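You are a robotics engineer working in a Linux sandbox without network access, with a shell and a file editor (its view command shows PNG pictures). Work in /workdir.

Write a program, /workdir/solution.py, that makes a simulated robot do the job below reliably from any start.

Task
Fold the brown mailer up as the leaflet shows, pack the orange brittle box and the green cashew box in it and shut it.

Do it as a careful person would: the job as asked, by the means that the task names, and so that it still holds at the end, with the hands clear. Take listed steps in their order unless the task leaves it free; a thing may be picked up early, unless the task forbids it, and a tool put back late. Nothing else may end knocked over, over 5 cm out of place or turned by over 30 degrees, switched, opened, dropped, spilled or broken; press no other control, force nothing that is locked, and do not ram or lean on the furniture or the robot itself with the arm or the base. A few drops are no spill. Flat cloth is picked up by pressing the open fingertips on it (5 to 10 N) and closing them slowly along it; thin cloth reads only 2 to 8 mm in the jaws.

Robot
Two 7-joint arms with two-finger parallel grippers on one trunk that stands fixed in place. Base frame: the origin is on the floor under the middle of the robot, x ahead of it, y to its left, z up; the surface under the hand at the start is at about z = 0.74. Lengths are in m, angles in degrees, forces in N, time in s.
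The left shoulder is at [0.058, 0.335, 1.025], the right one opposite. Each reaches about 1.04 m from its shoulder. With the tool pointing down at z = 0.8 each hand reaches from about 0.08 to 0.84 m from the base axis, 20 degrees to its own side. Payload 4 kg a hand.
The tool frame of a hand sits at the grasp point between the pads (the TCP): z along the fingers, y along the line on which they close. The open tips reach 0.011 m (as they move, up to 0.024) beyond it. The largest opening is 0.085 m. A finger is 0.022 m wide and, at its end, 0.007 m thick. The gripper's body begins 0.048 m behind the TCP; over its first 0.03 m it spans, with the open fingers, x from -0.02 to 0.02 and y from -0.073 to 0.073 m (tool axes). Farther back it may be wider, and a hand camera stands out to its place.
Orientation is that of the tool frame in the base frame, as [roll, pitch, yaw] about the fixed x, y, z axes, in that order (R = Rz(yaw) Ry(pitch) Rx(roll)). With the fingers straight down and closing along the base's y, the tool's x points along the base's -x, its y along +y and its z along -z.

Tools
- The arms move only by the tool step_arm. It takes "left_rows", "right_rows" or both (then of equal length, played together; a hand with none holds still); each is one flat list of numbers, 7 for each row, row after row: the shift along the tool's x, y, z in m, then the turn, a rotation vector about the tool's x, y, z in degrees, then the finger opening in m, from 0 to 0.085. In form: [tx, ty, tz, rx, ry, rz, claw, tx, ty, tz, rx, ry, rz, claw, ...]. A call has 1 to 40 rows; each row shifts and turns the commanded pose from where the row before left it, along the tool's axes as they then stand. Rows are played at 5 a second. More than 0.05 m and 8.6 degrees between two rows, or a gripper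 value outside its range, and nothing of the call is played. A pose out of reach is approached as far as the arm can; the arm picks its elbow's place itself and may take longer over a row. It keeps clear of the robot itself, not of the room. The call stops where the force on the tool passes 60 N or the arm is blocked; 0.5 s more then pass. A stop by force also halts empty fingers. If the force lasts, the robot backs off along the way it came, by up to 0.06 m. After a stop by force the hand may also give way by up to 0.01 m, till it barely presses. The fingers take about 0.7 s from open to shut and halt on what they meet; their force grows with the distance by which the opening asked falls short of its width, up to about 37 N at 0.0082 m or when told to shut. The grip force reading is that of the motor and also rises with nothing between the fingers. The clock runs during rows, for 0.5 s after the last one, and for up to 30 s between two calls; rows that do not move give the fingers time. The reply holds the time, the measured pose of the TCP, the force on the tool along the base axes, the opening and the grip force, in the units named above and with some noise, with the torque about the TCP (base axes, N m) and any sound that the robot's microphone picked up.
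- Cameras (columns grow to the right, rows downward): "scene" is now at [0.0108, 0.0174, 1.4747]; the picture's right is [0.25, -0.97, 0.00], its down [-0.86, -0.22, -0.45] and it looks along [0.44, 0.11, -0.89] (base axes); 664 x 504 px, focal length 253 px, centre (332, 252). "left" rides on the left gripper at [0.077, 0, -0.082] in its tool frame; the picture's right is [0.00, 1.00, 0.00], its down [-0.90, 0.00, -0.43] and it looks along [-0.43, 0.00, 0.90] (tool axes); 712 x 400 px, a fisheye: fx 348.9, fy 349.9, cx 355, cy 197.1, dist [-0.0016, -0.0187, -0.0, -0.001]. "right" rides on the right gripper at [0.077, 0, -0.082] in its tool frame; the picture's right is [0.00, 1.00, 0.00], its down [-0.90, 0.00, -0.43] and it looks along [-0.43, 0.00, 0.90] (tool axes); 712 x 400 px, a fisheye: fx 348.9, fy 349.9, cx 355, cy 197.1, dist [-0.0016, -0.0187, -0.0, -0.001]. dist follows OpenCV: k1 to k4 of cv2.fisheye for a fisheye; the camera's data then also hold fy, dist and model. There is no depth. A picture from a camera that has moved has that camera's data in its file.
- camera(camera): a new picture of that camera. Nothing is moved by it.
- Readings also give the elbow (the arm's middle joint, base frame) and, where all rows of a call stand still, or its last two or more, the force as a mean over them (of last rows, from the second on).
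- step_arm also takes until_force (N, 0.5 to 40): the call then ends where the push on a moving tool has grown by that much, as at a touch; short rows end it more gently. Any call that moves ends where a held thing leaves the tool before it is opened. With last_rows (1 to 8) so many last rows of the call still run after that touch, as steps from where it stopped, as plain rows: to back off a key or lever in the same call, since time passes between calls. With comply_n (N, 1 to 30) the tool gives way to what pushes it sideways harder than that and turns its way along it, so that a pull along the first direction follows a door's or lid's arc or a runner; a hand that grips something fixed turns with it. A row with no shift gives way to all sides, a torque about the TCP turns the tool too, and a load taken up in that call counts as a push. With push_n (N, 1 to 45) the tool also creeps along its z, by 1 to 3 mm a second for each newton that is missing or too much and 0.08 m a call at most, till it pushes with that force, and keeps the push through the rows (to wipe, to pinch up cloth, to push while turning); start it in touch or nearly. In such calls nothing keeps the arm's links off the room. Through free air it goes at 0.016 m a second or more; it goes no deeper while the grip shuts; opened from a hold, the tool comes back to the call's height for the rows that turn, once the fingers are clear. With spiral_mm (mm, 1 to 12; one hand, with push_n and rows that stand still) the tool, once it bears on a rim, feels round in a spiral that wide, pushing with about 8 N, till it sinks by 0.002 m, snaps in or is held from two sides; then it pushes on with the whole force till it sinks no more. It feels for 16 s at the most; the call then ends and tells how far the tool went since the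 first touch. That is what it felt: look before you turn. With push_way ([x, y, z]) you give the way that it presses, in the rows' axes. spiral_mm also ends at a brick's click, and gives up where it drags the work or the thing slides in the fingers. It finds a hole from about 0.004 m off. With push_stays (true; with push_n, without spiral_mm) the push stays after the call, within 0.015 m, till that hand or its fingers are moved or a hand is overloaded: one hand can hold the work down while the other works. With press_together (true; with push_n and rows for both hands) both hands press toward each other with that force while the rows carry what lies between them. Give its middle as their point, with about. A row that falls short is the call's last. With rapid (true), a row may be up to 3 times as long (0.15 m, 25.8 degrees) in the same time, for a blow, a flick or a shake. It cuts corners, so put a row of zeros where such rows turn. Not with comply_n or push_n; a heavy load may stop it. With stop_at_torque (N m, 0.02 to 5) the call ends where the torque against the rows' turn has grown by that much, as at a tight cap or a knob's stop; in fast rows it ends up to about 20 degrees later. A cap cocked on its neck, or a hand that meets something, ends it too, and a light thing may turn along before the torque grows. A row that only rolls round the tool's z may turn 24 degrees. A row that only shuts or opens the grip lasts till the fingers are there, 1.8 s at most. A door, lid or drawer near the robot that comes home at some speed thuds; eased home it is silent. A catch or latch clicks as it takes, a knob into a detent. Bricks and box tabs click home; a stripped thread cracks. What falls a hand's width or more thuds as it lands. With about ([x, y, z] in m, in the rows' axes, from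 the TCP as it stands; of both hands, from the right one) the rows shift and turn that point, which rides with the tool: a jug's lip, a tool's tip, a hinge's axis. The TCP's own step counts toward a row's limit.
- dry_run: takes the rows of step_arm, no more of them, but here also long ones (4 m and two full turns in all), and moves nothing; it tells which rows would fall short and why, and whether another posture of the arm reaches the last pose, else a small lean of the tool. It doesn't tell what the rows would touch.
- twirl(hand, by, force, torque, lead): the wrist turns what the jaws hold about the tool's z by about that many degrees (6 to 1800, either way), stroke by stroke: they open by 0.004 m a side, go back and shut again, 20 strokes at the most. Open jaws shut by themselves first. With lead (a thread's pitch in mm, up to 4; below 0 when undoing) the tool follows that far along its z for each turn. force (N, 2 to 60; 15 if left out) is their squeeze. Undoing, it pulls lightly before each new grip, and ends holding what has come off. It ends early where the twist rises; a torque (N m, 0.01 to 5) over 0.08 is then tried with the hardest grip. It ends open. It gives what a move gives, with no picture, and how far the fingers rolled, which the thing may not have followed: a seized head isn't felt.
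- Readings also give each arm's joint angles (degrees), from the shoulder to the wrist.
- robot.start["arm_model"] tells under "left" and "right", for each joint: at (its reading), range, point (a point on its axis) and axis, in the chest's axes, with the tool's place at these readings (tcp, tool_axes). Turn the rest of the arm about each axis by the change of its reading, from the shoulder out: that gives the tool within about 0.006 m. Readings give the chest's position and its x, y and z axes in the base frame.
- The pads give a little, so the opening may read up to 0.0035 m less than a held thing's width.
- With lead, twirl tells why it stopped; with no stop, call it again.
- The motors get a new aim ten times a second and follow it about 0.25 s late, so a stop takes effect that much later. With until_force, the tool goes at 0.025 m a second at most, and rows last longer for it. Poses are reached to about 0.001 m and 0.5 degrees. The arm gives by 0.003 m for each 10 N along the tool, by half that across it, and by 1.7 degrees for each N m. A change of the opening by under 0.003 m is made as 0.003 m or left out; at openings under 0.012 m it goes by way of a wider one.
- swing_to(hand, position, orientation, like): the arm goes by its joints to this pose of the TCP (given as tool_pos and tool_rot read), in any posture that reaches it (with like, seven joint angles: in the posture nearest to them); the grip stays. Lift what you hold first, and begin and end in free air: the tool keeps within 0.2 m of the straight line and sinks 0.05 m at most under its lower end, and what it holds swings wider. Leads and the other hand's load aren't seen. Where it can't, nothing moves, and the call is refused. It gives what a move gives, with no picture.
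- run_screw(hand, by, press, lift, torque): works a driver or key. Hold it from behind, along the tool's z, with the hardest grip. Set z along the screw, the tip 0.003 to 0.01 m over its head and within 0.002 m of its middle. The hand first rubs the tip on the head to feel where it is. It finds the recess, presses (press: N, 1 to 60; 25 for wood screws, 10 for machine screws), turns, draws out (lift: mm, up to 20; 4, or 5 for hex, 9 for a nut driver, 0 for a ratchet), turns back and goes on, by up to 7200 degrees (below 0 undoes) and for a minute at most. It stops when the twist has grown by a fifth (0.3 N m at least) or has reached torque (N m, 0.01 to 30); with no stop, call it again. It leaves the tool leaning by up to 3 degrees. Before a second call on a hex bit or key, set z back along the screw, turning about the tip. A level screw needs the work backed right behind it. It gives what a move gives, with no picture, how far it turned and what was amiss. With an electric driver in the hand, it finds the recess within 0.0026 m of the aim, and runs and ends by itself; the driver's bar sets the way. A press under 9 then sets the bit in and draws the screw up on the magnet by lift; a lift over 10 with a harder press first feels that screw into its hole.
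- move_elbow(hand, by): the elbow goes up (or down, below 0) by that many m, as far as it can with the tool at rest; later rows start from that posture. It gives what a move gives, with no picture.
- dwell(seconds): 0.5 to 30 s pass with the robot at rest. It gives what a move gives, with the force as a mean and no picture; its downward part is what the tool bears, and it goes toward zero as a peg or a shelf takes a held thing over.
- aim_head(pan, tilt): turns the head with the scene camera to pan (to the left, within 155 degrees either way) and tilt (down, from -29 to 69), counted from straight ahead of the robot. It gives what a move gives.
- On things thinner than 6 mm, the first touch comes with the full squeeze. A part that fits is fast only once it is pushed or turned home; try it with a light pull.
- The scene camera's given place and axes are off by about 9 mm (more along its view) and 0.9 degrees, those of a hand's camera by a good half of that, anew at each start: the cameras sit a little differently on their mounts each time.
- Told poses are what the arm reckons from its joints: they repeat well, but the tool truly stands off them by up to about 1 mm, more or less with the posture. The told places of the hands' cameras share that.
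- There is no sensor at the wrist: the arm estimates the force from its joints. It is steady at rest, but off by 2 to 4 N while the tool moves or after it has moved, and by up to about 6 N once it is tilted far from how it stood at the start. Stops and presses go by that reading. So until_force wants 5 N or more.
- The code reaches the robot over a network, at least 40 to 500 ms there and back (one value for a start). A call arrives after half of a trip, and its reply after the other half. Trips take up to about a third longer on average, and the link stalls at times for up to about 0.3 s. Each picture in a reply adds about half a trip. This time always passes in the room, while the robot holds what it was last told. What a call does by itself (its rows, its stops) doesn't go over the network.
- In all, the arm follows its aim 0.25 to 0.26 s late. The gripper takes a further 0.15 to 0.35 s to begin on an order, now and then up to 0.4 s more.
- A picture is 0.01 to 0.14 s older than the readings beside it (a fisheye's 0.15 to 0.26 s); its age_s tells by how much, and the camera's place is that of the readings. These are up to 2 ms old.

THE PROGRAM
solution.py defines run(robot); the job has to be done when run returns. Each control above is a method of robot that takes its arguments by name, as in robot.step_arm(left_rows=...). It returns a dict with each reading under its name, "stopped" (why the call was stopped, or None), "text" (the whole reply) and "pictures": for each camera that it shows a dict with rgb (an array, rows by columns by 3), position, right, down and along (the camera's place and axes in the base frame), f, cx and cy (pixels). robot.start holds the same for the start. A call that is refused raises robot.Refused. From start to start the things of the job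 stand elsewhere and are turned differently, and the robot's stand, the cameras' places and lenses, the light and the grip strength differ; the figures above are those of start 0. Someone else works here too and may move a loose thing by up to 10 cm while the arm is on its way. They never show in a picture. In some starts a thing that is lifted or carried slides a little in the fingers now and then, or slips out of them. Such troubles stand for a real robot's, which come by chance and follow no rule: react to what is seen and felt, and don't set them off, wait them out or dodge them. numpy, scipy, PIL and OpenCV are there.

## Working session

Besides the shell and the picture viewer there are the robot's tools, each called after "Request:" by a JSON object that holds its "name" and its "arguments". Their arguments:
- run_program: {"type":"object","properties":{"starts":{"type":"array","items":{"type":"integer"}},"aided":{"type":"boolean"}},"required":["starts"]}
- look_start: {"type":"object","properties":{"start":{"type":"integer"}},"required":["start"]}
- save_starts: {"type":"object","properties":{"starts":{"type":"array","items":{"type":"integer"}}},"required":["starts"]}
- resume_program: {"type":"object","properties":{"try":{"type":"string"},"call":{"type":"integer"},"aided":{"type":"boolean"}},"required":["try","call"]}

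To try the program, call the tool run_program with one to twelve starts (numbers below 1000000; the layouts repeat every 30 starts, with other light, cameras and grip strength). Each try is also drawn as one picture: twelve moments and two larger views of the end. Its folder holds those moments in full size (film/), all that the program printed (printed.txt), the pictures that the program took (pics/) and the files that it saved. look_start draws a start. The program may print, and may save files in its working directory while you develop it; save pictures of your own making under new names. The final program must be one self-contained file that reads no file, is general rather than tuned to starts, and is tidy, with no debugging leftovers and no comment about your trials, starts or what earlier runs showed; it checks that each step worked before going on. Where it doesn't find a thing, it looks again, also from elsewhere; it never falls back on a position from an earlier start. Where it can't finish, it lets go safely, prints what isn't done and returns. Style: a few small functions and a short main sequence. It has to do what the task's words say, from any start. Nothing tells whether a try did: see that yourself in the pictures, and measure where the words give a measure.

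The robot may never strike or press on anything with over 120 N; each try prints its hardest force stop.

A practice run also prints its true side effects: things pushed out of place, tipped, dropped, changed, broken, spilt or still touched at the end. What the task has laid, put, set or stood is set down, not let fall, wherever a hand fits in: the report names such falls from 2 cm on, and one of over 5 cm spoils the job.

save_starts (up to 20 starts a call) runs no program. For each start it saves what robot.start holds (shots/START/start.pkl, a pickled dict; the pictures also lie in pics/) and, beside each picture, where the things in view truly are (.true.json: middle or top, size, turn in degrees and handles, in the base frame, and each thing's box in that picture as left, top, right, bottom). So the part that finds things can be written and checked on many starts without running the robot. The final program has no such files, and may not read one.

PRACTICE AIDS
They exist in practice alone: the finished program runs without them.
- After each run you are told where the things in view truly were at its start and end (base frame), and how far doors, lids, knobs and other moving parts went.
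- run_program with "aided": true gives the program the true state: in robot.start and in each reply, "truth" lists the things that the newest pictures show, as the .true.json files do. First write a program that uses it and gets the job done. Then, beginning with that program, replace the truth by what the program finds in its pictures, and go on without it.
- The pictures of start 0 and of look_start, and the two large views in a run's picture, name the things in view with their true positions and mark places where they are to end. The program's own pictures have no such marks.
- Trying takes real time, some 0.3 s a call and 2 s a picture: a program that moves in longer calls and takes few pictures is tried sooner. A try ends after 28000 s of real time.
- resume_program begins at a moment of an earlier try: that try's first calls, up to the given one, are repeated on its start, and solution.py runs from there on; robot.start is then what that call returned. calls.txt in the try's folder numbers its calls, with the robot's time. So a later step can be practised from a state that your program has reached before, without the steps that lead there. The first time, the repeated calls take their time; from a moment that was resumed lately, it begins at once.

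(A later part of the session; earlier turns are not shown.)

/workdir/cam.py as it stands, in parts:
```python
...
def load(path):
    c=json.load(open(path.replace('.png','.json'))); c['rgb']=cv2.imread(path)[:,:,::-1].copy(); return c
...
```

View /workdir/start0/pics/000_scene.png

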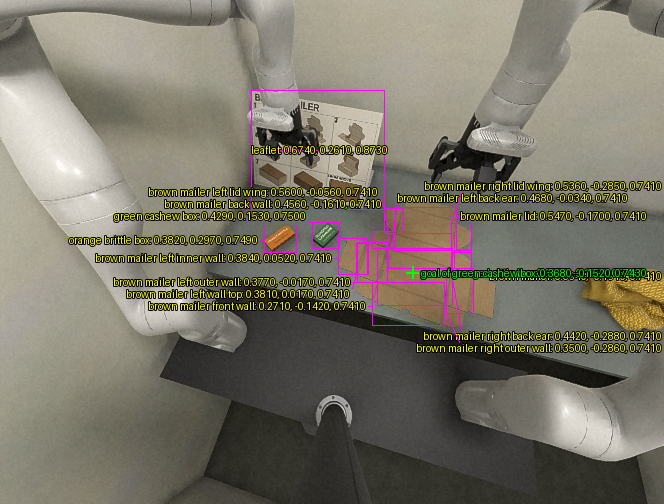

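```bash
cd /workdir && grep -ho "<[a-z]* hand out of reach[^>]*>" runs/*/log.txt | sort | uniq -c | sort -rn | head -12; grep -ho "STOP [^|]*" runs/*/log.txt | sed 's/row [0-9]*/row N/' | cut -c1-330 | sort | uniq -c | sort -rn | head -14; ls runs/051_start2/pics | head; sed -n 1,5p runs/051_start2/calls.txt | cut -c1-200; cat cam.py; cat kin.py | head -60
```

```text
      4 <left hand out of reach, approached as far as the arm can: row 1>
      1 <right hand out of reach, approached as far as the arm can: row 4 (row 4: joint 6, 7 at its end (1 is at the shoulder); short by 0.024 m and 2.0 degrees)>
      1 <right hand out of reach, approached as far as the arm can: row 4 (row 4: joint 6 at its end (1 is at the shoulder); short by 0.003 m and 5.0 degrees)>
      1 <right hand out of reach, approached as far as the arm can: row 1 (row 1: joint 6, 7 at its end (1 is at the shoulder); short by 0.012 m and 1.0 degrees)>
      1 <left hand out of reach, approached as far as the arm can: row 2 (row 2: joint 4 at its end (1 is at the shoulder); short by 0.007 m and 0.0 degrees)>
      1 <left hand out of reach, approached as far as the arm can: row 1 (row 1: joint 4 at its end (1 is at the shoulder); short by 0.012 m and 0.0 degrees)>
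      3 STOP row N (right hand): the held thing left the tool; the commanded pose is now the measured one 
      2 STOP row N (left hand): the force on the tool passed its limit at 60 N (the readings are from after the stop); the commanded pose is now the measured one 
      1 STOP row N (right hand): the held thing left the tool; the comma 
      1 STOP row N (right hand): the force on the tool passed its limit at 76 N (the readings are from after the stop) (hand on the other arm); the commanded pose is now the measured one 
      1 STOP row N (right hand): the force on the tool passed its limit at 68 N (the readings are from after the stop); the commanded pose is now the measured one q22,38,-18,105,-16,35,91 e0.30,0.24,1.36 
      1 STOP row N (right hand): the force on the tool passed its limit at 66 N (the readings are from after the stop); the commanded pose is now the measured one q54,48,38,71,-45,67,-96 e0.25,0.08,1.31 
      1 STOP row N (right hand): the force on the tool passed its limit at 64 N (the readings are from after the stop); the commanded pose is now the measured one 
      1 STOP row N (left hand): the arm was blocked; the commanded pose is now the measured one q30,36,15,117,-23,29,69 e0.28,0.21,1.36 
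      1 STOP row N (left hand): the arm was blocked (upper arm on something outside); the commanded pose is now the measured one <the left upper arm leant on something, up to 67 N: > <hardest press of base, trunk or arm so far: 64 N>the left upper arm leant on something, up to 67 N 
      1 STOP row N (left hand): the arm was blocked (upper arm on something outside); the commanded pose is now the measured one <the left upper arm leant on something, up to 29 N: > ELB0.44 q-16,61,-63,105,56,34,110 e0.41,0.44,1.23 
252_scene.json
252_scene.png
275_scene.json
275_scene.png
1 3.2 s step_arm
2 6.8 s step_arm
3 8.0 s step_arm
4 9.8 s step_arm
5 12.1 s step_arm
import json,cv2,numpy as np
def load(path):
    c=json.load(open(path.replace('.png','.json'))); c['rgb']=cv2.imread(path)[:,:,::-1].copy(); return c
def project(c,P):
    P=np.asarray(P,float); d=P-np.array(c['position'])
    x,y,z=d@np.array(c['right']),d@np.array(c['down']),d@np.array(c['along'])
    if c.get('model')=='fisheye':
        r=np.hypot(x,y)+1e-12; t=np.arctan2(r,z); k=c['dist']
        td=t*(1+k[0]*t**2+k[1]*t**4+k[2]*t**6+k[3]*t**8)
        return np.stack([c['cx']+c['f']*td*x/r,c['cy']+c['fy']*td*y/r],-1)
    return np.stack([c['cx']+c['f']*x/z,c['cy']+c['f']*y/z],-1)
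def plane(c,o,u,v,ur,vr,res):
    U,V=np.meshgrid(np.arange(ur[0],ur[1],res),np.arange(vr[1],vr[0],-res))
    P=np.array(o)+U[...,None]*np.array(u)+V[...,None]*np.array(v)
    m=project(c,P).astype(np.float32)
    return cv2.remap(c['rgb'],m[...,0],m[...,1],cv2.INTER_CUBIC)
import numpy as np, pickle
from scipy.spatial.transform import Rotation as Rot
class Arm:
    def __init__(s, start, h):
        m=start['arm_model'][h]; s.h=h
        s.q0=np.array(m['at']); s.lim=np.array(m['range']); c=np.array(start['chest position'])
        s.pt=np.array(m['point'])+c; s.ax=np.array(m['axis']); s.ax/=np.linalg.norm(s.ax,axis=1)[:,None]
        s.tcp=np.array(m['tcp'])+c; s.Rt=Rot.from_matrix(np.array(m['tool_axes']).T).as_matrix()
    def fk(s,q):
        R=np.eye(3); t=np.zeros(3); P=[];A=[]
        for i in range(7):
            p=R@s.pt[i]+t; a=R@s.ax[i]; P.append(p); A.append(a)
            th=np.radians(q[i]-s.q0[i]); K=np.array([[0,-a[2],a[1]],[a[2],0,-a[0]],[-a[1],a[0],0]])
            Q=np.eye(3)+np.sin(th)*K+(1-np.cos(th))*K@K
            R=Q@R; t=Q@(t-p)+p
        return R@s.tcp+t, R@s.Rt, np.array(P), np.array(A)
    def jac(s,q):
        p,R,P,A=s.fk(q)
        return p,R,P,np.vstack([np.cross(A,p-P).T,A.T])
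    def ik(s,q,pd,Rd,it=30):
        q=np.array(q,float)
        for _ in range(it):
            p,R,P,J=s.jac(q)
            e=np.r_[pd-p,Rot.from_matrix(Rd@R.T).as_rotvec()]
            if np.linalg.norm(e)<1e-5: break
            dq=J.T@np.linalg.solve(J@J.T+1e-4*np.eye(6),e)
            dq*=min(1,0.3/np.abs(dq).max())
            q=np.clip(q+np.degrees(dq),s.lim[:,0],s.lim[:,1])
        return q,np.linalg.norm(e)
if __name__=='__main__':
    for i in range(30):
        d=pickle.load(open(f'shots/{i}/start.pkl','rb'))
        print(i,d['left_joint angles'],np.round(d['left_elbow'],2),d['left_tool_rot'][2],'|',d['right_joint angles'],np.round(d['right_elbow'],2), d['chest position'][2])
```

```bash
cd /workdir && cat geo.py chk.py c.py; nproc; free -g
```

```text
"""Point-cloud model of the hand (tool frame, mm) and of the mailer's panels."""
import numpy as np, cv2
from functools import lru_cache
from scipy.spatial import cKDTree
from lib import rot, reach
def prism(poly,x0,x1,s=2.5):
    poly=np.array(poly,float); pts=[]
    for a,b in zip(poly,np.roll(poly,-1,0)):
        n=max(1,int(np.linalg.norm(b-a)/s)); pts+=[a+(b-a)*i/n for i in range(n)]
    pts=np.array(pts); xs=np.linspace(x0,x1,max(2,int((x1-x0)/s)+1))
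    out=[np.c_[np.full(len(pts),x),pts] for x in xs]
    g=np.array([(y,z) for y in np.arange(poly[:,0].min(),poly[:,0].max(),s*1.5) for z in np.arange(poly[:,1].min(),poly[:,1].max(),s*1.5) if cv2.pointPolygonTest(poly.astype(np.float32),(float(y),float(z)),False)>0]).reshape(-1,2)
    out+=[np.c_[np.full(len(g),x),g] for x in (x0,x1)]
    return np.vstack(out)
def hull(cs):
    pts=np.array([(y+r*np.cos(a),z+r*np.sin(a)) for y,z,r in cs for a in np.arange(0,6.28,0.5)],np.float32)
    return cv2.convexHull(pts)[:,0]
def cyl(r,z0,z1,s=5,ry=None):
    a=np.linspace(0,2*np.pi,int(2*np.pi*r/s),endpoint=False); ry=ry or r
    P=[np.c_[r*np.cos(a),ry*np.sin(a),np.full(len(a),z)] for z in np.linspace(z0,z1,int(abs(z1-z0)/s)+1)]
    P+=[np.c_[f*r*np.cos(a),f*ry*np.sin(a),np.full(len(a),z1)] for f in (0.85,0.7,0.5,0.3)]
    return np.vstack(P)
NAMES=['padP','padN','folP','folN','link','body','cam','wrist']
@lru_cache(200)
def hand(wmm):
    h=wmm/2; t=reach(wmm/1000)*1000; parts=[]
    ang=np.arctan2(h-5.7,t+33)-np.arctan2(37,44); 
    de=(30.6+31.5*np.cos(-ang)+4.1*np.sin(-ang), -83.5+31.5*np.sin(-ang)-4.1*np.cos(-ang))
    for i,sg in enumerate((1,-1)):
        m=np.array([1,sg,1])
        parts.append((i,prism([(h,t),(h+7,t),(h+7,t-37.5),(h,t-37.5)],-11,11,1.5)*m))
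        parts.append((2+i,prism([(h+7,t-3),(h+11.5,t-5),(h+13.5,t-33),(h+7,t-37)],-9,9)*m))
        parts.append((2+i,prism(hull([(h+7.5,t-42,6),(h+25.5,t-47,6),(h+11,t-35,3)]),-13.5,13.5)*m))
        parts.append((4,prism(hull([(h+7.5,t-42,6),(13.2,-77.5,6)]),-18.5,18.5,4)*m))
        parts.append((4,prism(hull([(h+25.5,t-47,6),(*de,8)]),-13.5,13.5,4)*m))
        parts.append((4,prism(hull([(30.6,-83.5,7),(*de,6.5)]),-13.5,13.5,4)*m))
    parts.append((5,cyl(37.5,-142,-92,ry=40))); parts.append((5,prism([(-42,-92),(-36,-66),(-18,-48),(18,-48),(36,-66),(42,-92)],-18,18,4)))
    parts.append((5,prism([(-20,-72),(20,-72),(20,-112),(-20,-112)],-56,-30,4)))
    c=prism([(-15,0),(15,0),(15,-28),(-15,-28)],-14,14,4)@rot('y',-25.5).T+[77,0,-82]
    parts.append((6,c)); parts.append((6,prism([(-46,-143),(46,-143),(46,-170),(-46,-170)],40,75,5)))
    parts.append((7,cyl(45,-350,-142,8)))
    return np.vstack([p for _,p in parts]), np.concatenate([np.full(len(p),i) for i,p in parts])

T=1.35
def mir(p): return [(-x,y) for x,y in p]
EAR=[(100,63),(158,63),(160,65),(160,106),(135,120),(100,123)]
WING=[(91.8,128),(100,128.5),(114,135),(126,146),(138,162),(147,179),(147,220),(91.8,238)]
PANELS={'base':(None,None,None,[(-103.3,-61.5),(103.3,-61.5),(103.3,61.5),(-103.3,61.5)]),
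 'F':('base',(0,-61.5),(-1,0),[(-101,-61.5),(101,-61.5),(101,-124),(-101,-124)]),
 'B':('base',(0,61.5),(1,0),[(-101,61.5),(101,61.5),(101,124.5),(-101,124.5)]),
 'LID':('B',(0,124.5),(1,0),[(-92,124.5),(92,124.5),(92,244),(-92,244)]),
 'T':('LID',(0,244),(1,0),[(-88,244),(88,244),(88,288),(83,299),(72,303.5),(-72,303.5),(-83,299),(-88,288)])}
for n,s in (('r',1),('l',-1)):
    f=(lambda p:p) if s>0 else mir
    PANELS[n+'be']=('B',(s*100,0),(0,-s),f(EAR)); PANELS[n+'fe']=('F',(s*100,0),(0,-s),f([(x,-y) for x,y in EAR]))
    PANELS[n+'w']=('LID',(s*91.8,0),(0,-s),f(WING))
    PANELS[n+'o']=('base',(s*103.3,0),(0,-s),f([(103.3,-62),(166.2,-62.5),(166.2,62.5),(103.3,62)]))
    PANELS[n+'t']=(n+'o',(s*166.2,0),(0,-s),f([(166.2,-60),(173.1,-60),(173.1,60),(166.2,60)]))
    PANELS[n+'i']=(n+'t',(s*173.1,0),(0,-s),f([(173.1,-59),(235.5,-56),(235.5,56),(173.1,59)]))
from scipy.spatial.transform import Rotation as Rot
def frames(ang):
    F={'base':(np.eye(3),np.array([0,0,T]))}
    for n,(par,pt,ax,_) in PANELS.items():
        if par is None: continue
        Q=Rot.from_rotvec(np.array([*ax,0])*ang.get(n,0),degrees=True).as_matrix(); p=np.array([*pt,0.])
        R,t=F[par]; F[n]=(R@Q,R@(p-Q@p)+t)
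    return F
def panel_dist(P,ang):
    out={}
    for n,(R,t) in frames(ang).items():
        L=(P-t)@R; poly=np.array(PANELS[n][3],float)
        if cv2.contourArea(poly.astype(np.float32),True)<0: poly=poly[::-1]
        e=np.roll(poly,-1,0)-poly; N=np.c_[e[:,1],-e[:,0]]; N/=np.linalg.norm(N,axis=1)[:,None]
        d2=(L[:,:2]@N.T-(poly*N).sum(1)).max(1); dz=np.abs(L[:,2])-T
        out[n]=np.where((d2>0)&(dz>0),np.hypot(d2,dz),np.maximum(d2,dz))
    return out
def cloud(pose,box):
    p,R,w=pose; H,ids=hand(round(w*1000)); return H@(box.R.T@R).T+1000*box.R.T@(p-box.o),ids
def report(box,left=None,right=None,ang={},near=6):
    s=''; C={}
    for h,pose in (('L',left),('R',right)):
        if pose is None: continue
        P,ids=C[h]=cloud(pose,box); d=panel_dist(P,ang); d['table']=P[:,2]; s+=f' {h}:'
        for n,v in d.items():
            for grp in (ids<2,ids>=2):
                i=np.flatnonzero(grp)[v[grp].argmin()]
                if v[i]<near: s+=f' {n}/{NAMES[ids[i]]} {v[i]:.1f}'
    if len(C)==2:
        d,j=cKDTree(C['L'][0]).query(C['R'][0]); i=d.argmin()
        s+=f" | hands {d[i]:.0f} (L {NAMES[C['L'][1][j[i]]]}, R {NAMES[C['R'][1][i]]})"
    return s
def draw(box,left=None,right=None,ang={},sc=0.9):
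    ims=[]
    for ax in ((0,2),(1,2),(0,1)):
        im=np.full((int(420*sc),int(520*sc),3),255,np.uint8); off=np.array([260,40 if ax[1]==2 else 180])
        px=lambda P: np.c_[(P[:,ax[0]]+off[0])*sc,(420-P[:,ax[1]]-off[1])*sc].astype(np.int32)
        for pose,col in ((left,(255,120,0)),(right,(0,0,255))):
            if pose is None: continue
            q=px(cloud(pose,box)[0]); q=q[(q[:,0]>=0)&(q[:,1]>=0)&(q[:,0]<im.shape[1])&(q[:,1]<im.shape[0])]; im[q[:,1],q[:,0]]=col
        for n,(R,t) in frames(ang).items():
            cv2.polylines(im,[px(np.c_[PANELS[n][3],np.zeros(len(PANELS[n][3]))]@R.T+t)],True,(0,110,0),1)
        ims.append(im)
    return np.hstack(ims)
"""Dry check: run step functions against a fake rig and print clearances (whole paths for go())."""
import sys, types, numpy as np, geo, solution as S
from scipy.spatial.transform import Rotation as Rot
S.note=lambda *a:0; S.angles=lambda r:{}
def worst(rig,h,poses,near=4):
    out={}; at=rig.aim[h]; other=rig.aim['left' if h=='right' else 'right']
    tree=geo.cKDTree(geo.cloud(other,rig.box)[0][::3])
    for k,to in enumerate(poses):
        rv=Rot.from_matrix(at[1].T@to[1]).as_rotvec(); n=int(max(np.linalg.norm(to[0]-at[0])/0.012,np.linalg.norm(rv)/0.1))+1
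        for t in np.arange(1,n+1)/n:
            P,ids=geo.cloud((at[0]+t*(to[0]-at[0]),at[1]@Rot.from_rotvec(t*rv).as_matrix(),round(at[2]+t*(to[2]-at[2]),2)),rig.box); P,ids=P[::3],ids[::3]
            d=geo.panel_dist(P,rig.ang); d['HAND']=tree.query(P,distance_upper_bound=30)[0]-8; d['table']=np.where(ids<4,9,P[:,2])
            for name,v in d.items():
                i=v.argmin()
                if name=='base' and ids[i]<4: continue
                if v[i]<min(near,out.get(name,(99,))[0]): out[name]=(v[i],geo.NAMES[ids[i]],k)
        at=to
    return ' '.join(f'{n}/{p}@{k}:{v:.0f}' for n,(v,p,k) in out.items())
class Fake(S.Rig):
    def __init__(s):
        s.box=S.Frame(0.485,-0.22,-90); s.ang={}; s.last={'stopped':None}
        s.aim={'left':s.box.pose([-220,-40,200],S.DOWN),'right':s.box.pose([220,-40,200],S.DOWN)}
        s.robot=types.SimpleNamespace(dwell=lambda **k:{'time':0},camera=lambda **k:0,move_elbow=lambda **k:{})
    def play(s,left=None,right=None,**k):
        for h,p in (('left',left),('right',right)):
            if p:
                if k.get('step')==0.045:
                    w=worst(s,h,p)
                    if w: print('   PATH',h,w)
                d=min(np.linalg.norm(q[0]-0.313*q[1][:,2]-[0.058,0.335 if h=='left' else -0.335,1.025]) for q in p)
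                if d<0.285: print(f'   WRIST {h} {d:.3f}')
                s.aim[h]=p[-1]
def make(table,near=6,draw=(),ang={},show='LR'):
    rig=Fake(); ims=[]; rig.ang.update(ang)
    def say(rig,tag=''):
        rig.ang.update(table.get(tag,{})); print(tag,geo.report(rig.box,rig.aim['left'],rig.aim['right'],rig.ang,near))
        if tag in draw:
            import cv2; ims.append(geo.draw(rig.box,rig.aim['left'],rig.aim['right'],rig.ang)); cv2.imwrite('m.png',np.vstack(ims))
    S.say=say
    return rig,S.Hand(rig,'left'),S.Hand(rig,'right')
def _hold(H,tip,depth=0,height=120,**how): H.go(H.at([*tip,25],**how),height); H.move(H.at([*tip,6],**how))
S.hold=_hold
from chk import *
S.locate=lambda r:0
t={'T45':dict(T=45),'T90':dict(T=90),'T120':dict(T=120),'T142':dict(T=142),'off':dict(T=86)}
base=dict(B=90,F=90,lbe=90,lfe=90,rbe=90,rfe=90,ro=90,ri=90,rt=90,lo=90,li=90,lt=90)
rig,L,R=make(t,ang=base,near=8); rig.box=S.Frame(0.45,-0.2,-90)
rig.aim['left']=L.at([170,-50,140],270,0,10); rig.aim['right']=R.at([170,-50,140],270,0,10)
S.fold_flap(rig,R,L)
t.clear(); t.update({'W45':dict(rw=45),'W90':dict(rw=90),'W120':dict(rw=120),'W145':dict(rw=145),'W160':dict(rw=160),'off':dict(rw=85)})
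S.fold_wing(rig,R,L)
t.clear(); t.update({'W45':dict(lw=45),'W90':dict(lw=90),'W120':dict(lw=120),'W145':dict(lw=145),'W160':dict(lw=160),'off':dict(lw=85)})
S.fold_wing(rig,L,R)
t.clear(); t.update({f'L{x}':dict(LID=min(x,90),lw=87,rw=87) for x in range(100)}); t.update({f'T{x}':dict(T=x) for x in range(130)}); t['opened']=dict(T=103); t['L85']['T']=92; t['L93']['T']=90
S.shut_lid(rig,R,L)
2
               total        used        free      shared  buff/cache   available
Mem:               3           0           3           0           0           3
Swap:              0           0           0
```

```bash
cd /workdir && python3 kin.py | cut -c1-200; python3 -c "
import pickle
d=pickle.load(open('shots/2/start.pkl','rb')); print(d['arm_model']['left']['range']); print([k for k in d]); 
for i in range(30):
    d=pickle.load(open(f'shots/{i}/start.pkl','rb')); print(i,d['left_tool_pos'],d['right_tool_pos'],d['left_tool_rot'],d['right_tool_rot'],d['head pan, tilt'])"
```

```text
0 [-26.0, 28.9, -56.8, 90.0, 24.8, 74.7, 145.8] [0.23 0.42 1.4 ] -180.0 | [-2.5, 19.7, -40.8, 83.6, 12.8, 81.5, 141.4] [ 0.2  -0.34  1.42] 1.0248
1 [-127.6, -48.7, -73.5, 91.5, -47.3, 101.3, -130.1] [0.25 0.07 1.3 ] -180.0 | [6.6, 21.8, -33.5, 81.4, 12.0, 80.3, 139.9] [ 0.21 -0.32  1.42] 1.0248
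2 [-20.7, 35.3, -62.5, 84.0, 31.4, 79.6, 136.9] [0.28 0.42 1.37] -180.0 | [-23.2, 32.3, -56.7, 91.6, 28.3, 71.5, 141.4] [ 0.26 -0.42  1.38] 1.0248
3 [-2.2, 21.6, -24.1, 79.8, 8.7, 80.5, 158.0] [0.21 0.34 1.42] -179.8 | [-25.0, 31.1, -58.8, 89.2, 27.2, 75.2, 142.7] [ 0.25 -0.43  1.39] 1.0247
4 [-14.3, 28.7, -43.0, 90.1, 20.4, 69.4, 147.5] [0.25 0.39 1.4 ] -179.9 | [-26.9, 29.9, -61.4, 86.0, 26.3, 79.7, 143.9] [ 0.24 -0.43  1.39] 1.0249
5 [-9.1, 29.7, -42.3, 82.9, 20.2, 75.2, 145.4] [0.26 0.37 1.39] 180.0 | [-22.7, 32.2, -53.4, 81.9, 25.8, 78.7, 148.5] [ 0.26 -0.42  1.38] 1.0248
6 [-26.7, 25.0, -55.8, 84.1, 20.7, 81.8, 150.5] [0.21 0.42 1.41] -180.0 | [-1.0, 33.1, -40.2, 75.2, 20.9, 79.0, 141.6] [ 0.29 -0.34  1.38] 1.0249
7 [-10.5, 25.2, -37.4, 84.7, 15.5, 75.3, 151.8] [0.23 0.37 1.41] -180.0 | [-20.9, 33.9, -56.8, 89.6, 29.2, 72.6, 139.5] [ 0.27 -0.42  1.38] 1.0249
8 [37.6, 32.6, 74.5, 92.0, -31.9, 80.0, -139.7] [0.25 0.2  1.38] 180.0 | [9.1, 35.8, -32.5, 69.9, 18.8, 79.3, 139.9] [ 0.3  -0.3   1.37] 1.0248
9 [5.1, 18.6, -30.2, 84.6, 9.4, 79.3, 144.2] [0.19 0.33 1.42] -179.9 | [-34.1, 36.8, -77.5, 86.9, 35.9, 85.0, 135.9] [ 0.26 -0.48  1.36] 1.0248
10 [-14.5, 17.4, -29.6, 89.7, 8.8, 75.2, 163.8] [0.18 0.37 1.43] -180.0 | [-25.7, 32.6, -67.3, 80.2, 29.9, 86.4, 140.1] [ 0.26 -0.43  1.38] 1.0248
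11 [-40.7, 30.5, -73.5, 91.0, 29.5, 80.7, 144.4] [0.21 0.47 1.39] -179.9 | [2.7, 33.4, -34.4, 77.6, 19.0, 74.8, 142.5] [ 0.29 -0.33  1.38] 1.0248
12 [37.7, 36.1, 59.9, 85.8, -31.7, 76.3, -155.1] [0.26 0.18 1.36] -179.9 | [-23.9, 31.7, -63.4, 80.8, 28.1, 84.5, 141.3] [ 0.25 -0.43  1.39] 1.0248
13 [-25.9, 28.4, -58.7, 85.4, 24.3, 79.9, 146.0] [0.23 0.42 1.4 ] 180.0 | [-1.3, 33.6, -40.4, 76.9, 21.5, 77.0, 141.1] [ 0.29 -0.34  1.38] 1.0247
14 [35.2, 25.7, 54.4, 83.3, -21.0, 81.6, -160.5] [0.22 0.23 1.4 ] 179.9 | [-13.6, 29.8, -49.7, 79.6, 22.5, 80.8, 144.3] [ 0.26 -0.39  1.39] 1.0249
15 [-17.1, 33.1, -56.0, 83.5, 27.7, 78.0, 139.6] [0.27 0.4  1.38] -179.9 | [-22.8, 34.7, -60.3, 89.4, 31.0, 74.0, 138.2] [ 0.27 -0.43  1.37] 1.0249
16 [20.0, 21.5, 37.1, 84.0, -13.2, 78.8, -162.2] [0.21 0.28 1.42] -180.0 | [8.9, 36.6, -32.7, 71.8, 19.5, 76.8, 139.2] [ 0.31 -0.3   1.36] 1.0247
17 [-27.2, 37.4, -71.8, 85.4, 35.6, 82.7, 134.5] [0.28 0.45 1.36] -180.0 | [-13.8, 31.5, -50.8, 81.9, 24.4, 78.1, 142.2] [ 0.27 -0.39  1.39] 1.0247
18 [34.1, 28.8, 62.9, 89.8, -26.1, 77.4, -148.3] [0.24 0.22 1.39] 180.0 | [1.4, 21.5, -38.5, 84.0, 13.4, 79.1, 139.6] [ 0.21 -0.33  1.42] 1.0247
19 [40.0, 31.6, 69.7, 90.0, -30.0, 79.5, -147.5] [0.24 0.19 1.38] 180.0 | [20.7, 24.0, -18.8, 78.6, 7.7, 78.6, 140.4] [ 0.22 -0.28  1.41] 1.0246
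20 [-7.8, 17.5, -24.3, 82.8, 7.2, 81.2, 163.4] [0.18 0.35 1.43] -180.0 | [3.8, 33.2, -36.6, 70.1, 19.2, 82.6, 141.9] [ 0.29 -0.32  1.38] 1.0247
21 [31.0, 26.4, 53.9, 80.4, -21.2, 83.7, -157.8] [0.23 0.24 1.4 ] -180.0 | [-7.9, 18.5, -43.8, 88.1, 13.0, 78.7, 142.9] [ 0.19 -0.36  1.42] 1.0246
22 [-10.5, 25.4, -37.9, 84.0, 15.8, 76.0, 151.4] [0.23 0.37 1.41] -180.0 | [-15.6, 30.5, -52.7, 80.2, 24.0, 81.0, 143.2] [ 0.26 -0.39  1.39] 1.0248
23 [-5.6, 25.5, -28.5, 90.8, 12.9, 67.0, 154.3] [0.24 0.35 1.41] -180.0 | [-13.6, 31.7, -51.5, 80.7, 24.6, 79.3, 141.7] [ 0.27 -0.39  1.39] 1.0247
24 [-8.4, 18.0, -25.2, 84.5, 7.7, 79.1, 162.9] [0.19 0.36 1.43] -179.9 | [2.6, 21.1, -36.7, 83.4, 12.6, 79.7, 140.3] [ 0.21 -0.33  1.42] 1.0249
25 [23.1, 34.8, 55.9, 80.0, -28.7, 80.1, -147.3] [0.29 0.24 1.37] -179.9 | [14.3, 21.1, -24.1, 77.3, 8.5, 83.4, 142.1] [ 0.21 -0.3   1.42] 1.0249
26 [-14.3, 31.8, -51.8, 81.8, 25.0, 78.3, 141.7] [0.27 0.39 1.38] -180.0 | [-13.6, 29.7, -50.1, 78.9, 22.7, 81.6, 144.0] [ 0.26 -0.38  1.39] 1.0248
27 [19.4, 15.5, 31.6, 84.0, -8.2, 82.9, -167.8] [0.17 0.3  1.43] -179.9 | [-2.3, 18.8, -38.8, 85.1, 11.8, 80.3, 142.9] [ 0.19 -0.34  1.42] 1.0247
28 [-7.9, 27.4, -39.4, 80.1, 17.4, 78.5, 148.2] [0.25 0.36 1.4 ] 180.0 | [-26.9, 31.3, -64.7, 83.8, 28.3, 82.5, 141.8] [ 0.25 -0.43  1.39] 1.0249
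29 [-21.9, 28.5, -33.7, 84.2, 16.1, 72.2, 166.5] [0.24 0.41 1.4 ] 180.0 | [10.4, 23.2, -30.1, 82.1, 11.7, 77.8, 139.0] [ 0.22 -0.31  1.41] 1.0249
[[-175.0, 175.0], [-126.0, 126.0], [-175.0, 175.0], [2.0, 145.0], [-175.0, 175.0], [-117.0, 117.0], [-175.0, 175.0]]
['stopped', 'text', 'time', 'left_tool_pos', 'left_tool_rot', 'left_force', 'left_moment', 'left_width', 'left_grasp_force', 'left_joint angles', 'left_elbow', 'right_tool_pos', 'right_tool_rot', 'right_force', 'right_moment', 'right_width', 'right_grasp_force', 'right_joint angles', 'right_elbow', 'chest position', 'chest axes', 'head pan, tilt', 'pictures', 'arm_model']
0 [0.4826, 0.2489, 1.0058] [0.4366, -0.1435, 1.0676] [-179.9, 0.0, -180.0] [-180.0, 0.0, -180.0] [14.6, 63.0]
1 [0.4506, 0.304, 1.0457] [0.4457, -0.1134, 1.0562] [-180.0, 0.1, -180.0] [179.9, 0.0, -179.9] [10.5, 62.3]
2 [0.5025, 0.2068, 1.0094] [0.4902, -0.2336, 0.9772] [180.0, 0.1, -180.0] [-179.8, 0.1, 180.0] [6.2, 63.2]
3 [0.4972, 0.2199, 1.0569] [0.4885, -0.2376, 1.001] [-179.9, 0.0, -179.8] [-180.0, 0.0, -180.0] [-10.3, 64.9]
4 [0.4954, 0.2223, 0.9781] [0.4858, -0.243, 1.0301] [-180.0, 0.0, -179.9] [179.9, 0.0, 179.9] [6.1, 52.5]
5 [0.5083, 0.1913, 1.0046] [0.5202, -0.2556, 1.0155] [180.0, 0.0, 180.0] [180.0, 0.0, 179.9] [-18.1, 67.6]
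6 [0.479, 0.2565, 1.0561] [0.5242, -0.1428, 1.0128] [-180.0, 0.0, -180.0] [179.9, 0.0, -179.9] [-1.1, 60.2]
7 [0.497, 0.2194, 1.0194] [0.497, -0.2199, 0.9761] [-180.0, 0.0, -180.0] [-180.0, -0.1, -180.0] [-1.8, 62.1]
8 [0.4894, 0.3919, 1.0089] [0.5347, -0.0942, 1.0023] [-180.0, 0.0, 180.0] [-179.9, 0.1, -180.0] [18.9, 61.0]
9 [0.4384, 0.1386, 1.0583] [0.4807, -0.2544, 1.0325] [-179.9, 0.0, -179.9] [179.9, 0.0, 179.9] [2.6, 59.7]
10 [0.4681, 0.2761, 1.0386] [0.4935, -0.2285, 1.0565] [180.0, 0.0, -180.0] [180.0, 0.1, 180.0] [17.9, 63.4]
11 [0.4613, 0.288, 1.0339] [0.5254, -0.136, 0.9874] [180.0, 0.1, -179.9] [-179.8, 0.0, -179.8] [3.1, 57.7]
12 [0.544, 0.3066, 0.9751] [0.4952, -0.2254, 1.0489] [180.0, 0.1, -179.9] [-180.0, -0.1, 179.8] [7.3, 62.3]
13 [0.485, 0.2441, 1.0357] [0.5241, -0.1425, 1.0001] [180.0, 0.0, 180.0] [179.9, 0.0, -179.9] [-4.5, 68.1]
14 [0.513, 0.3259, 1.0442] [0.5055, -0.1984, 1.0353] [180.0, 0.1, 179.9] [179.9, 0.0, -180.0] [-5.4, 68.8]
15 [0.5043, 0.2011, 1.0077] [0.496, -0.2223, 0.9812] [179.9, 0.0, -179.9] [180.0, 0.1, -180.0] [-2.7, 61.5]
16 [0.5068, 0.3693, 1.0432] [0.5352, -0.0929, 0.9857] [-179.9, 0.1, -180.0] [-179.9, 0.2, 180.0] [17.2, 65.4]
17 [0.4943, 0.2266, 1.0172] [0.5071, -0.1949, 1.0144] [180.0, 0.0, -180.0] [180.0, 0.0, 180.0] [9.6, 64.6]
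18 [0.5009, 0.377, 1.0101] [0.442, -0.1274, 1.0505] [180.0, 0.0, 180.0] [180.0, 0.0, 180.0] [-2.9, 65.5]
19 [0.5025, 0.3534, 1.0101] [0.4538, -0.0738, 1.039] [180.0, 0.1, 180.0] [-180.0, 0.0, -180.0] [14.8, 62.8]
20 [0.4785, 0.2575, 1.0705] [0.5288, -0.1235, 1.031] [-180.0, 0.0, -180.0] [180.0, 0.1, 180.0] [2.4, 56.8]
21 [0.5203, 0.3503, 1.0531] [0.4294, -0.1642, 1.0551] [-180.0, 0.1, -180.0] [-179.9, 0.0, 180.0] [-1.5, 68.8]
22 [0.4978, 0.2168, 1.0227] [0.5041, -0.2022, 1.0339] [-180.0, 0.0, -180.0] [179.9, 0.0, 180.0] [14.3, 58.2]
23 [0.4959, 0.2221, 0.9749] [0.5078, -0.1917, 1.0205] [-180.0, 0.0, -180.0] [179.9, 0.0, 179.9] [0.1, 61.1]
24 [0.4784, 0.2575, 1.0578] [0.4419, -0.1272, 1.0543] [180.0, 0.0, -179.9] [-180.0, 0.0, -180.0] [17.4, 59.0]
25 [0.5507, 0.404, 1.0006] [0.4483, -0.1015, 1.0734] [180.0, 0.0, -179.9] [-180.0, 0.0, -179.9] [27.8, 66.0]
26 [0.5072, 0.1947, 1.0145] [0.5062, -0.1981, 1.04] [-179.9, 0.0, -180.0] [-179.9, 0.2, 180.0] [0.2, 63.0]
27 [0.4769, 0.3565, 1.0795] [0.4346, -0.1498, 1.0632] [-179.9, -0.1, -179.9] [-180.0, 0.0, 180.0] [2.6, 58.5]
28 [0.507, 0.1956, 1.0301] [0.4891, -0.2371, 1.0402] [180.0, 0.1, 180.0] [-180.0, 0.1, -180.0] [11.6, 62.7]
29 [0.5305, 0.3334, 0.9923] [0.4491, -0.1, 1.0382] [180.0, 0.0, 180.0] [-180.0, 0.0, -180.0] [9.6, 58.2]
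```

View /workdir/shots/10/pics/000_scene.png

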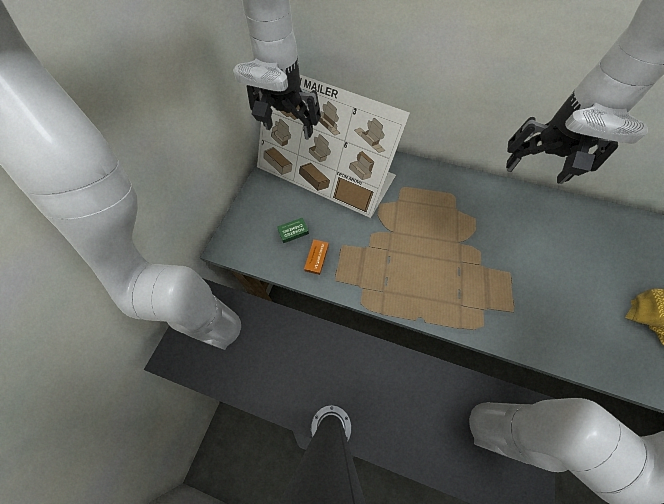

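```bash
cd /workdir && cat room.py | head -30; python3 - <<'E'
import json,numpy as np
for s in range(30):
    T={}
    for c in ['scene','left','right']:
        for t in json.load(open(f'shots/{s}/pics/000_{c}.true.json'))['things']: T[t['name']]=t
    if 'leaflet' in T:
        t=T['leaflet']; a=np.radians(t['yaw']); u=np.array([np.cos(a),np.sin(a)]); v=np.array([-u[1],u[0]]); c=np.array(t['centre'][:2])
        print(s,'front-right corner',(c+0.21*u-0.0965*v).round(3),'back-right',(c+0.21*u+0.0965*v).round(3))
E
```

```text
import cv2,numpy as np,cam
ims=[]
for i in range(30):
    c=cam.load(f'shots/{i}/pics/000_scene.png')
    im=cam.plane(c,(0,0,0.74),(0,-1,0),(1,0,0),(-0.7,0.8),(0.1,1.05),0.005)[:,:,::-1].copy()
    for x in (0.3,0.8,0.9): cv2.line(im,(0,int((1.05-x)/0.005)),(300,int((1.05-x)/0.005)),(0,0,255),1)
    for y in (0.5,0,-0.5): cv2.line(im,(int((0.7-y)/0.005),0),(int((0.7-y)/0.005),190),(255,0,0),1)
    cv2.putText(im,str(i),(3,15),0,0.55,(0,255,255),2); ims.append(im[:190,:300])
cv2.imwrite('m.png',np.vstack([np.hstack(ims[r*6:r*6+6]) for r in range(5)]))
0 front-right corner [0.57  0.054] back-right [0.763 0.048]
1 front-right corner [0.588 0.06 ] back-right [0.781 0.06 ]
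2 front-right corner [0.624 0.071] back-right [0.817 0.065]
3 front-right corner [0.588 0.06 ] back-right [0.781 0.06 ]
4 front-right corner [0.616 0.15 ] back-right [0.809 0.144]
5 front-right corner [0.588 0.06 ] back-right [0.781 0.06 ]
6 front-right corner [0.588 0.06 ] back-right [0.781 0.06 ]
7 front-right corner [0.588 0.06 ] back-right [0.781 0.06 ]
8 front-right corner [0.622 0.143] back-right [0.814 0.153]
10 front-right corner [0.496 0.063] back-right [0.687 0.029]
12 front-right corner [0.55  0.052] back-right [0.743 0.048]
13 front-right corner [0.562 0.064] back-right [0.755 0.06 ]
14 front-right corner [0.678 0.037] back-right [0.871 0.033]
15 front-right corner [0.578 0.046] back-right [0.77  0.063]
16 front-right corner [0.56  0.092] back-right [0.753 0.086]
17 front-right corner [0.58  0.106] back-right [0.773 0.106]
18 front-right corner [0.538 0.071] back-right [0.73  0.061]
19 front-right corner [0.568 0.096] back-right [0.761 0.096]
21 front-right corner [0.505 0.106] back-right [0.696 0.08 ]
22 front-right corner [0.638 0.06 ] back-right [0.83 0.06]
23 front-right corner [0.588 0.06 ] back-right [0.781 0.06 ]
24 front-right corner [0.688 0.11 ] back-right [0.881 0.11 ]
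25 front-right corner [0.598 0.152] back-right [0.791 0.146]
26 front-right corner [0.63  0.062] back-right [0.822 0.062]
27 front-right corner [0.574 0.072] back-right [0.767 0.068]
28 front-right corner [0.579 0.068] back-right [0.772 0.064]
29 front-right corner [0.688 0.06 ] back-right [0.881 0.06 ]
```

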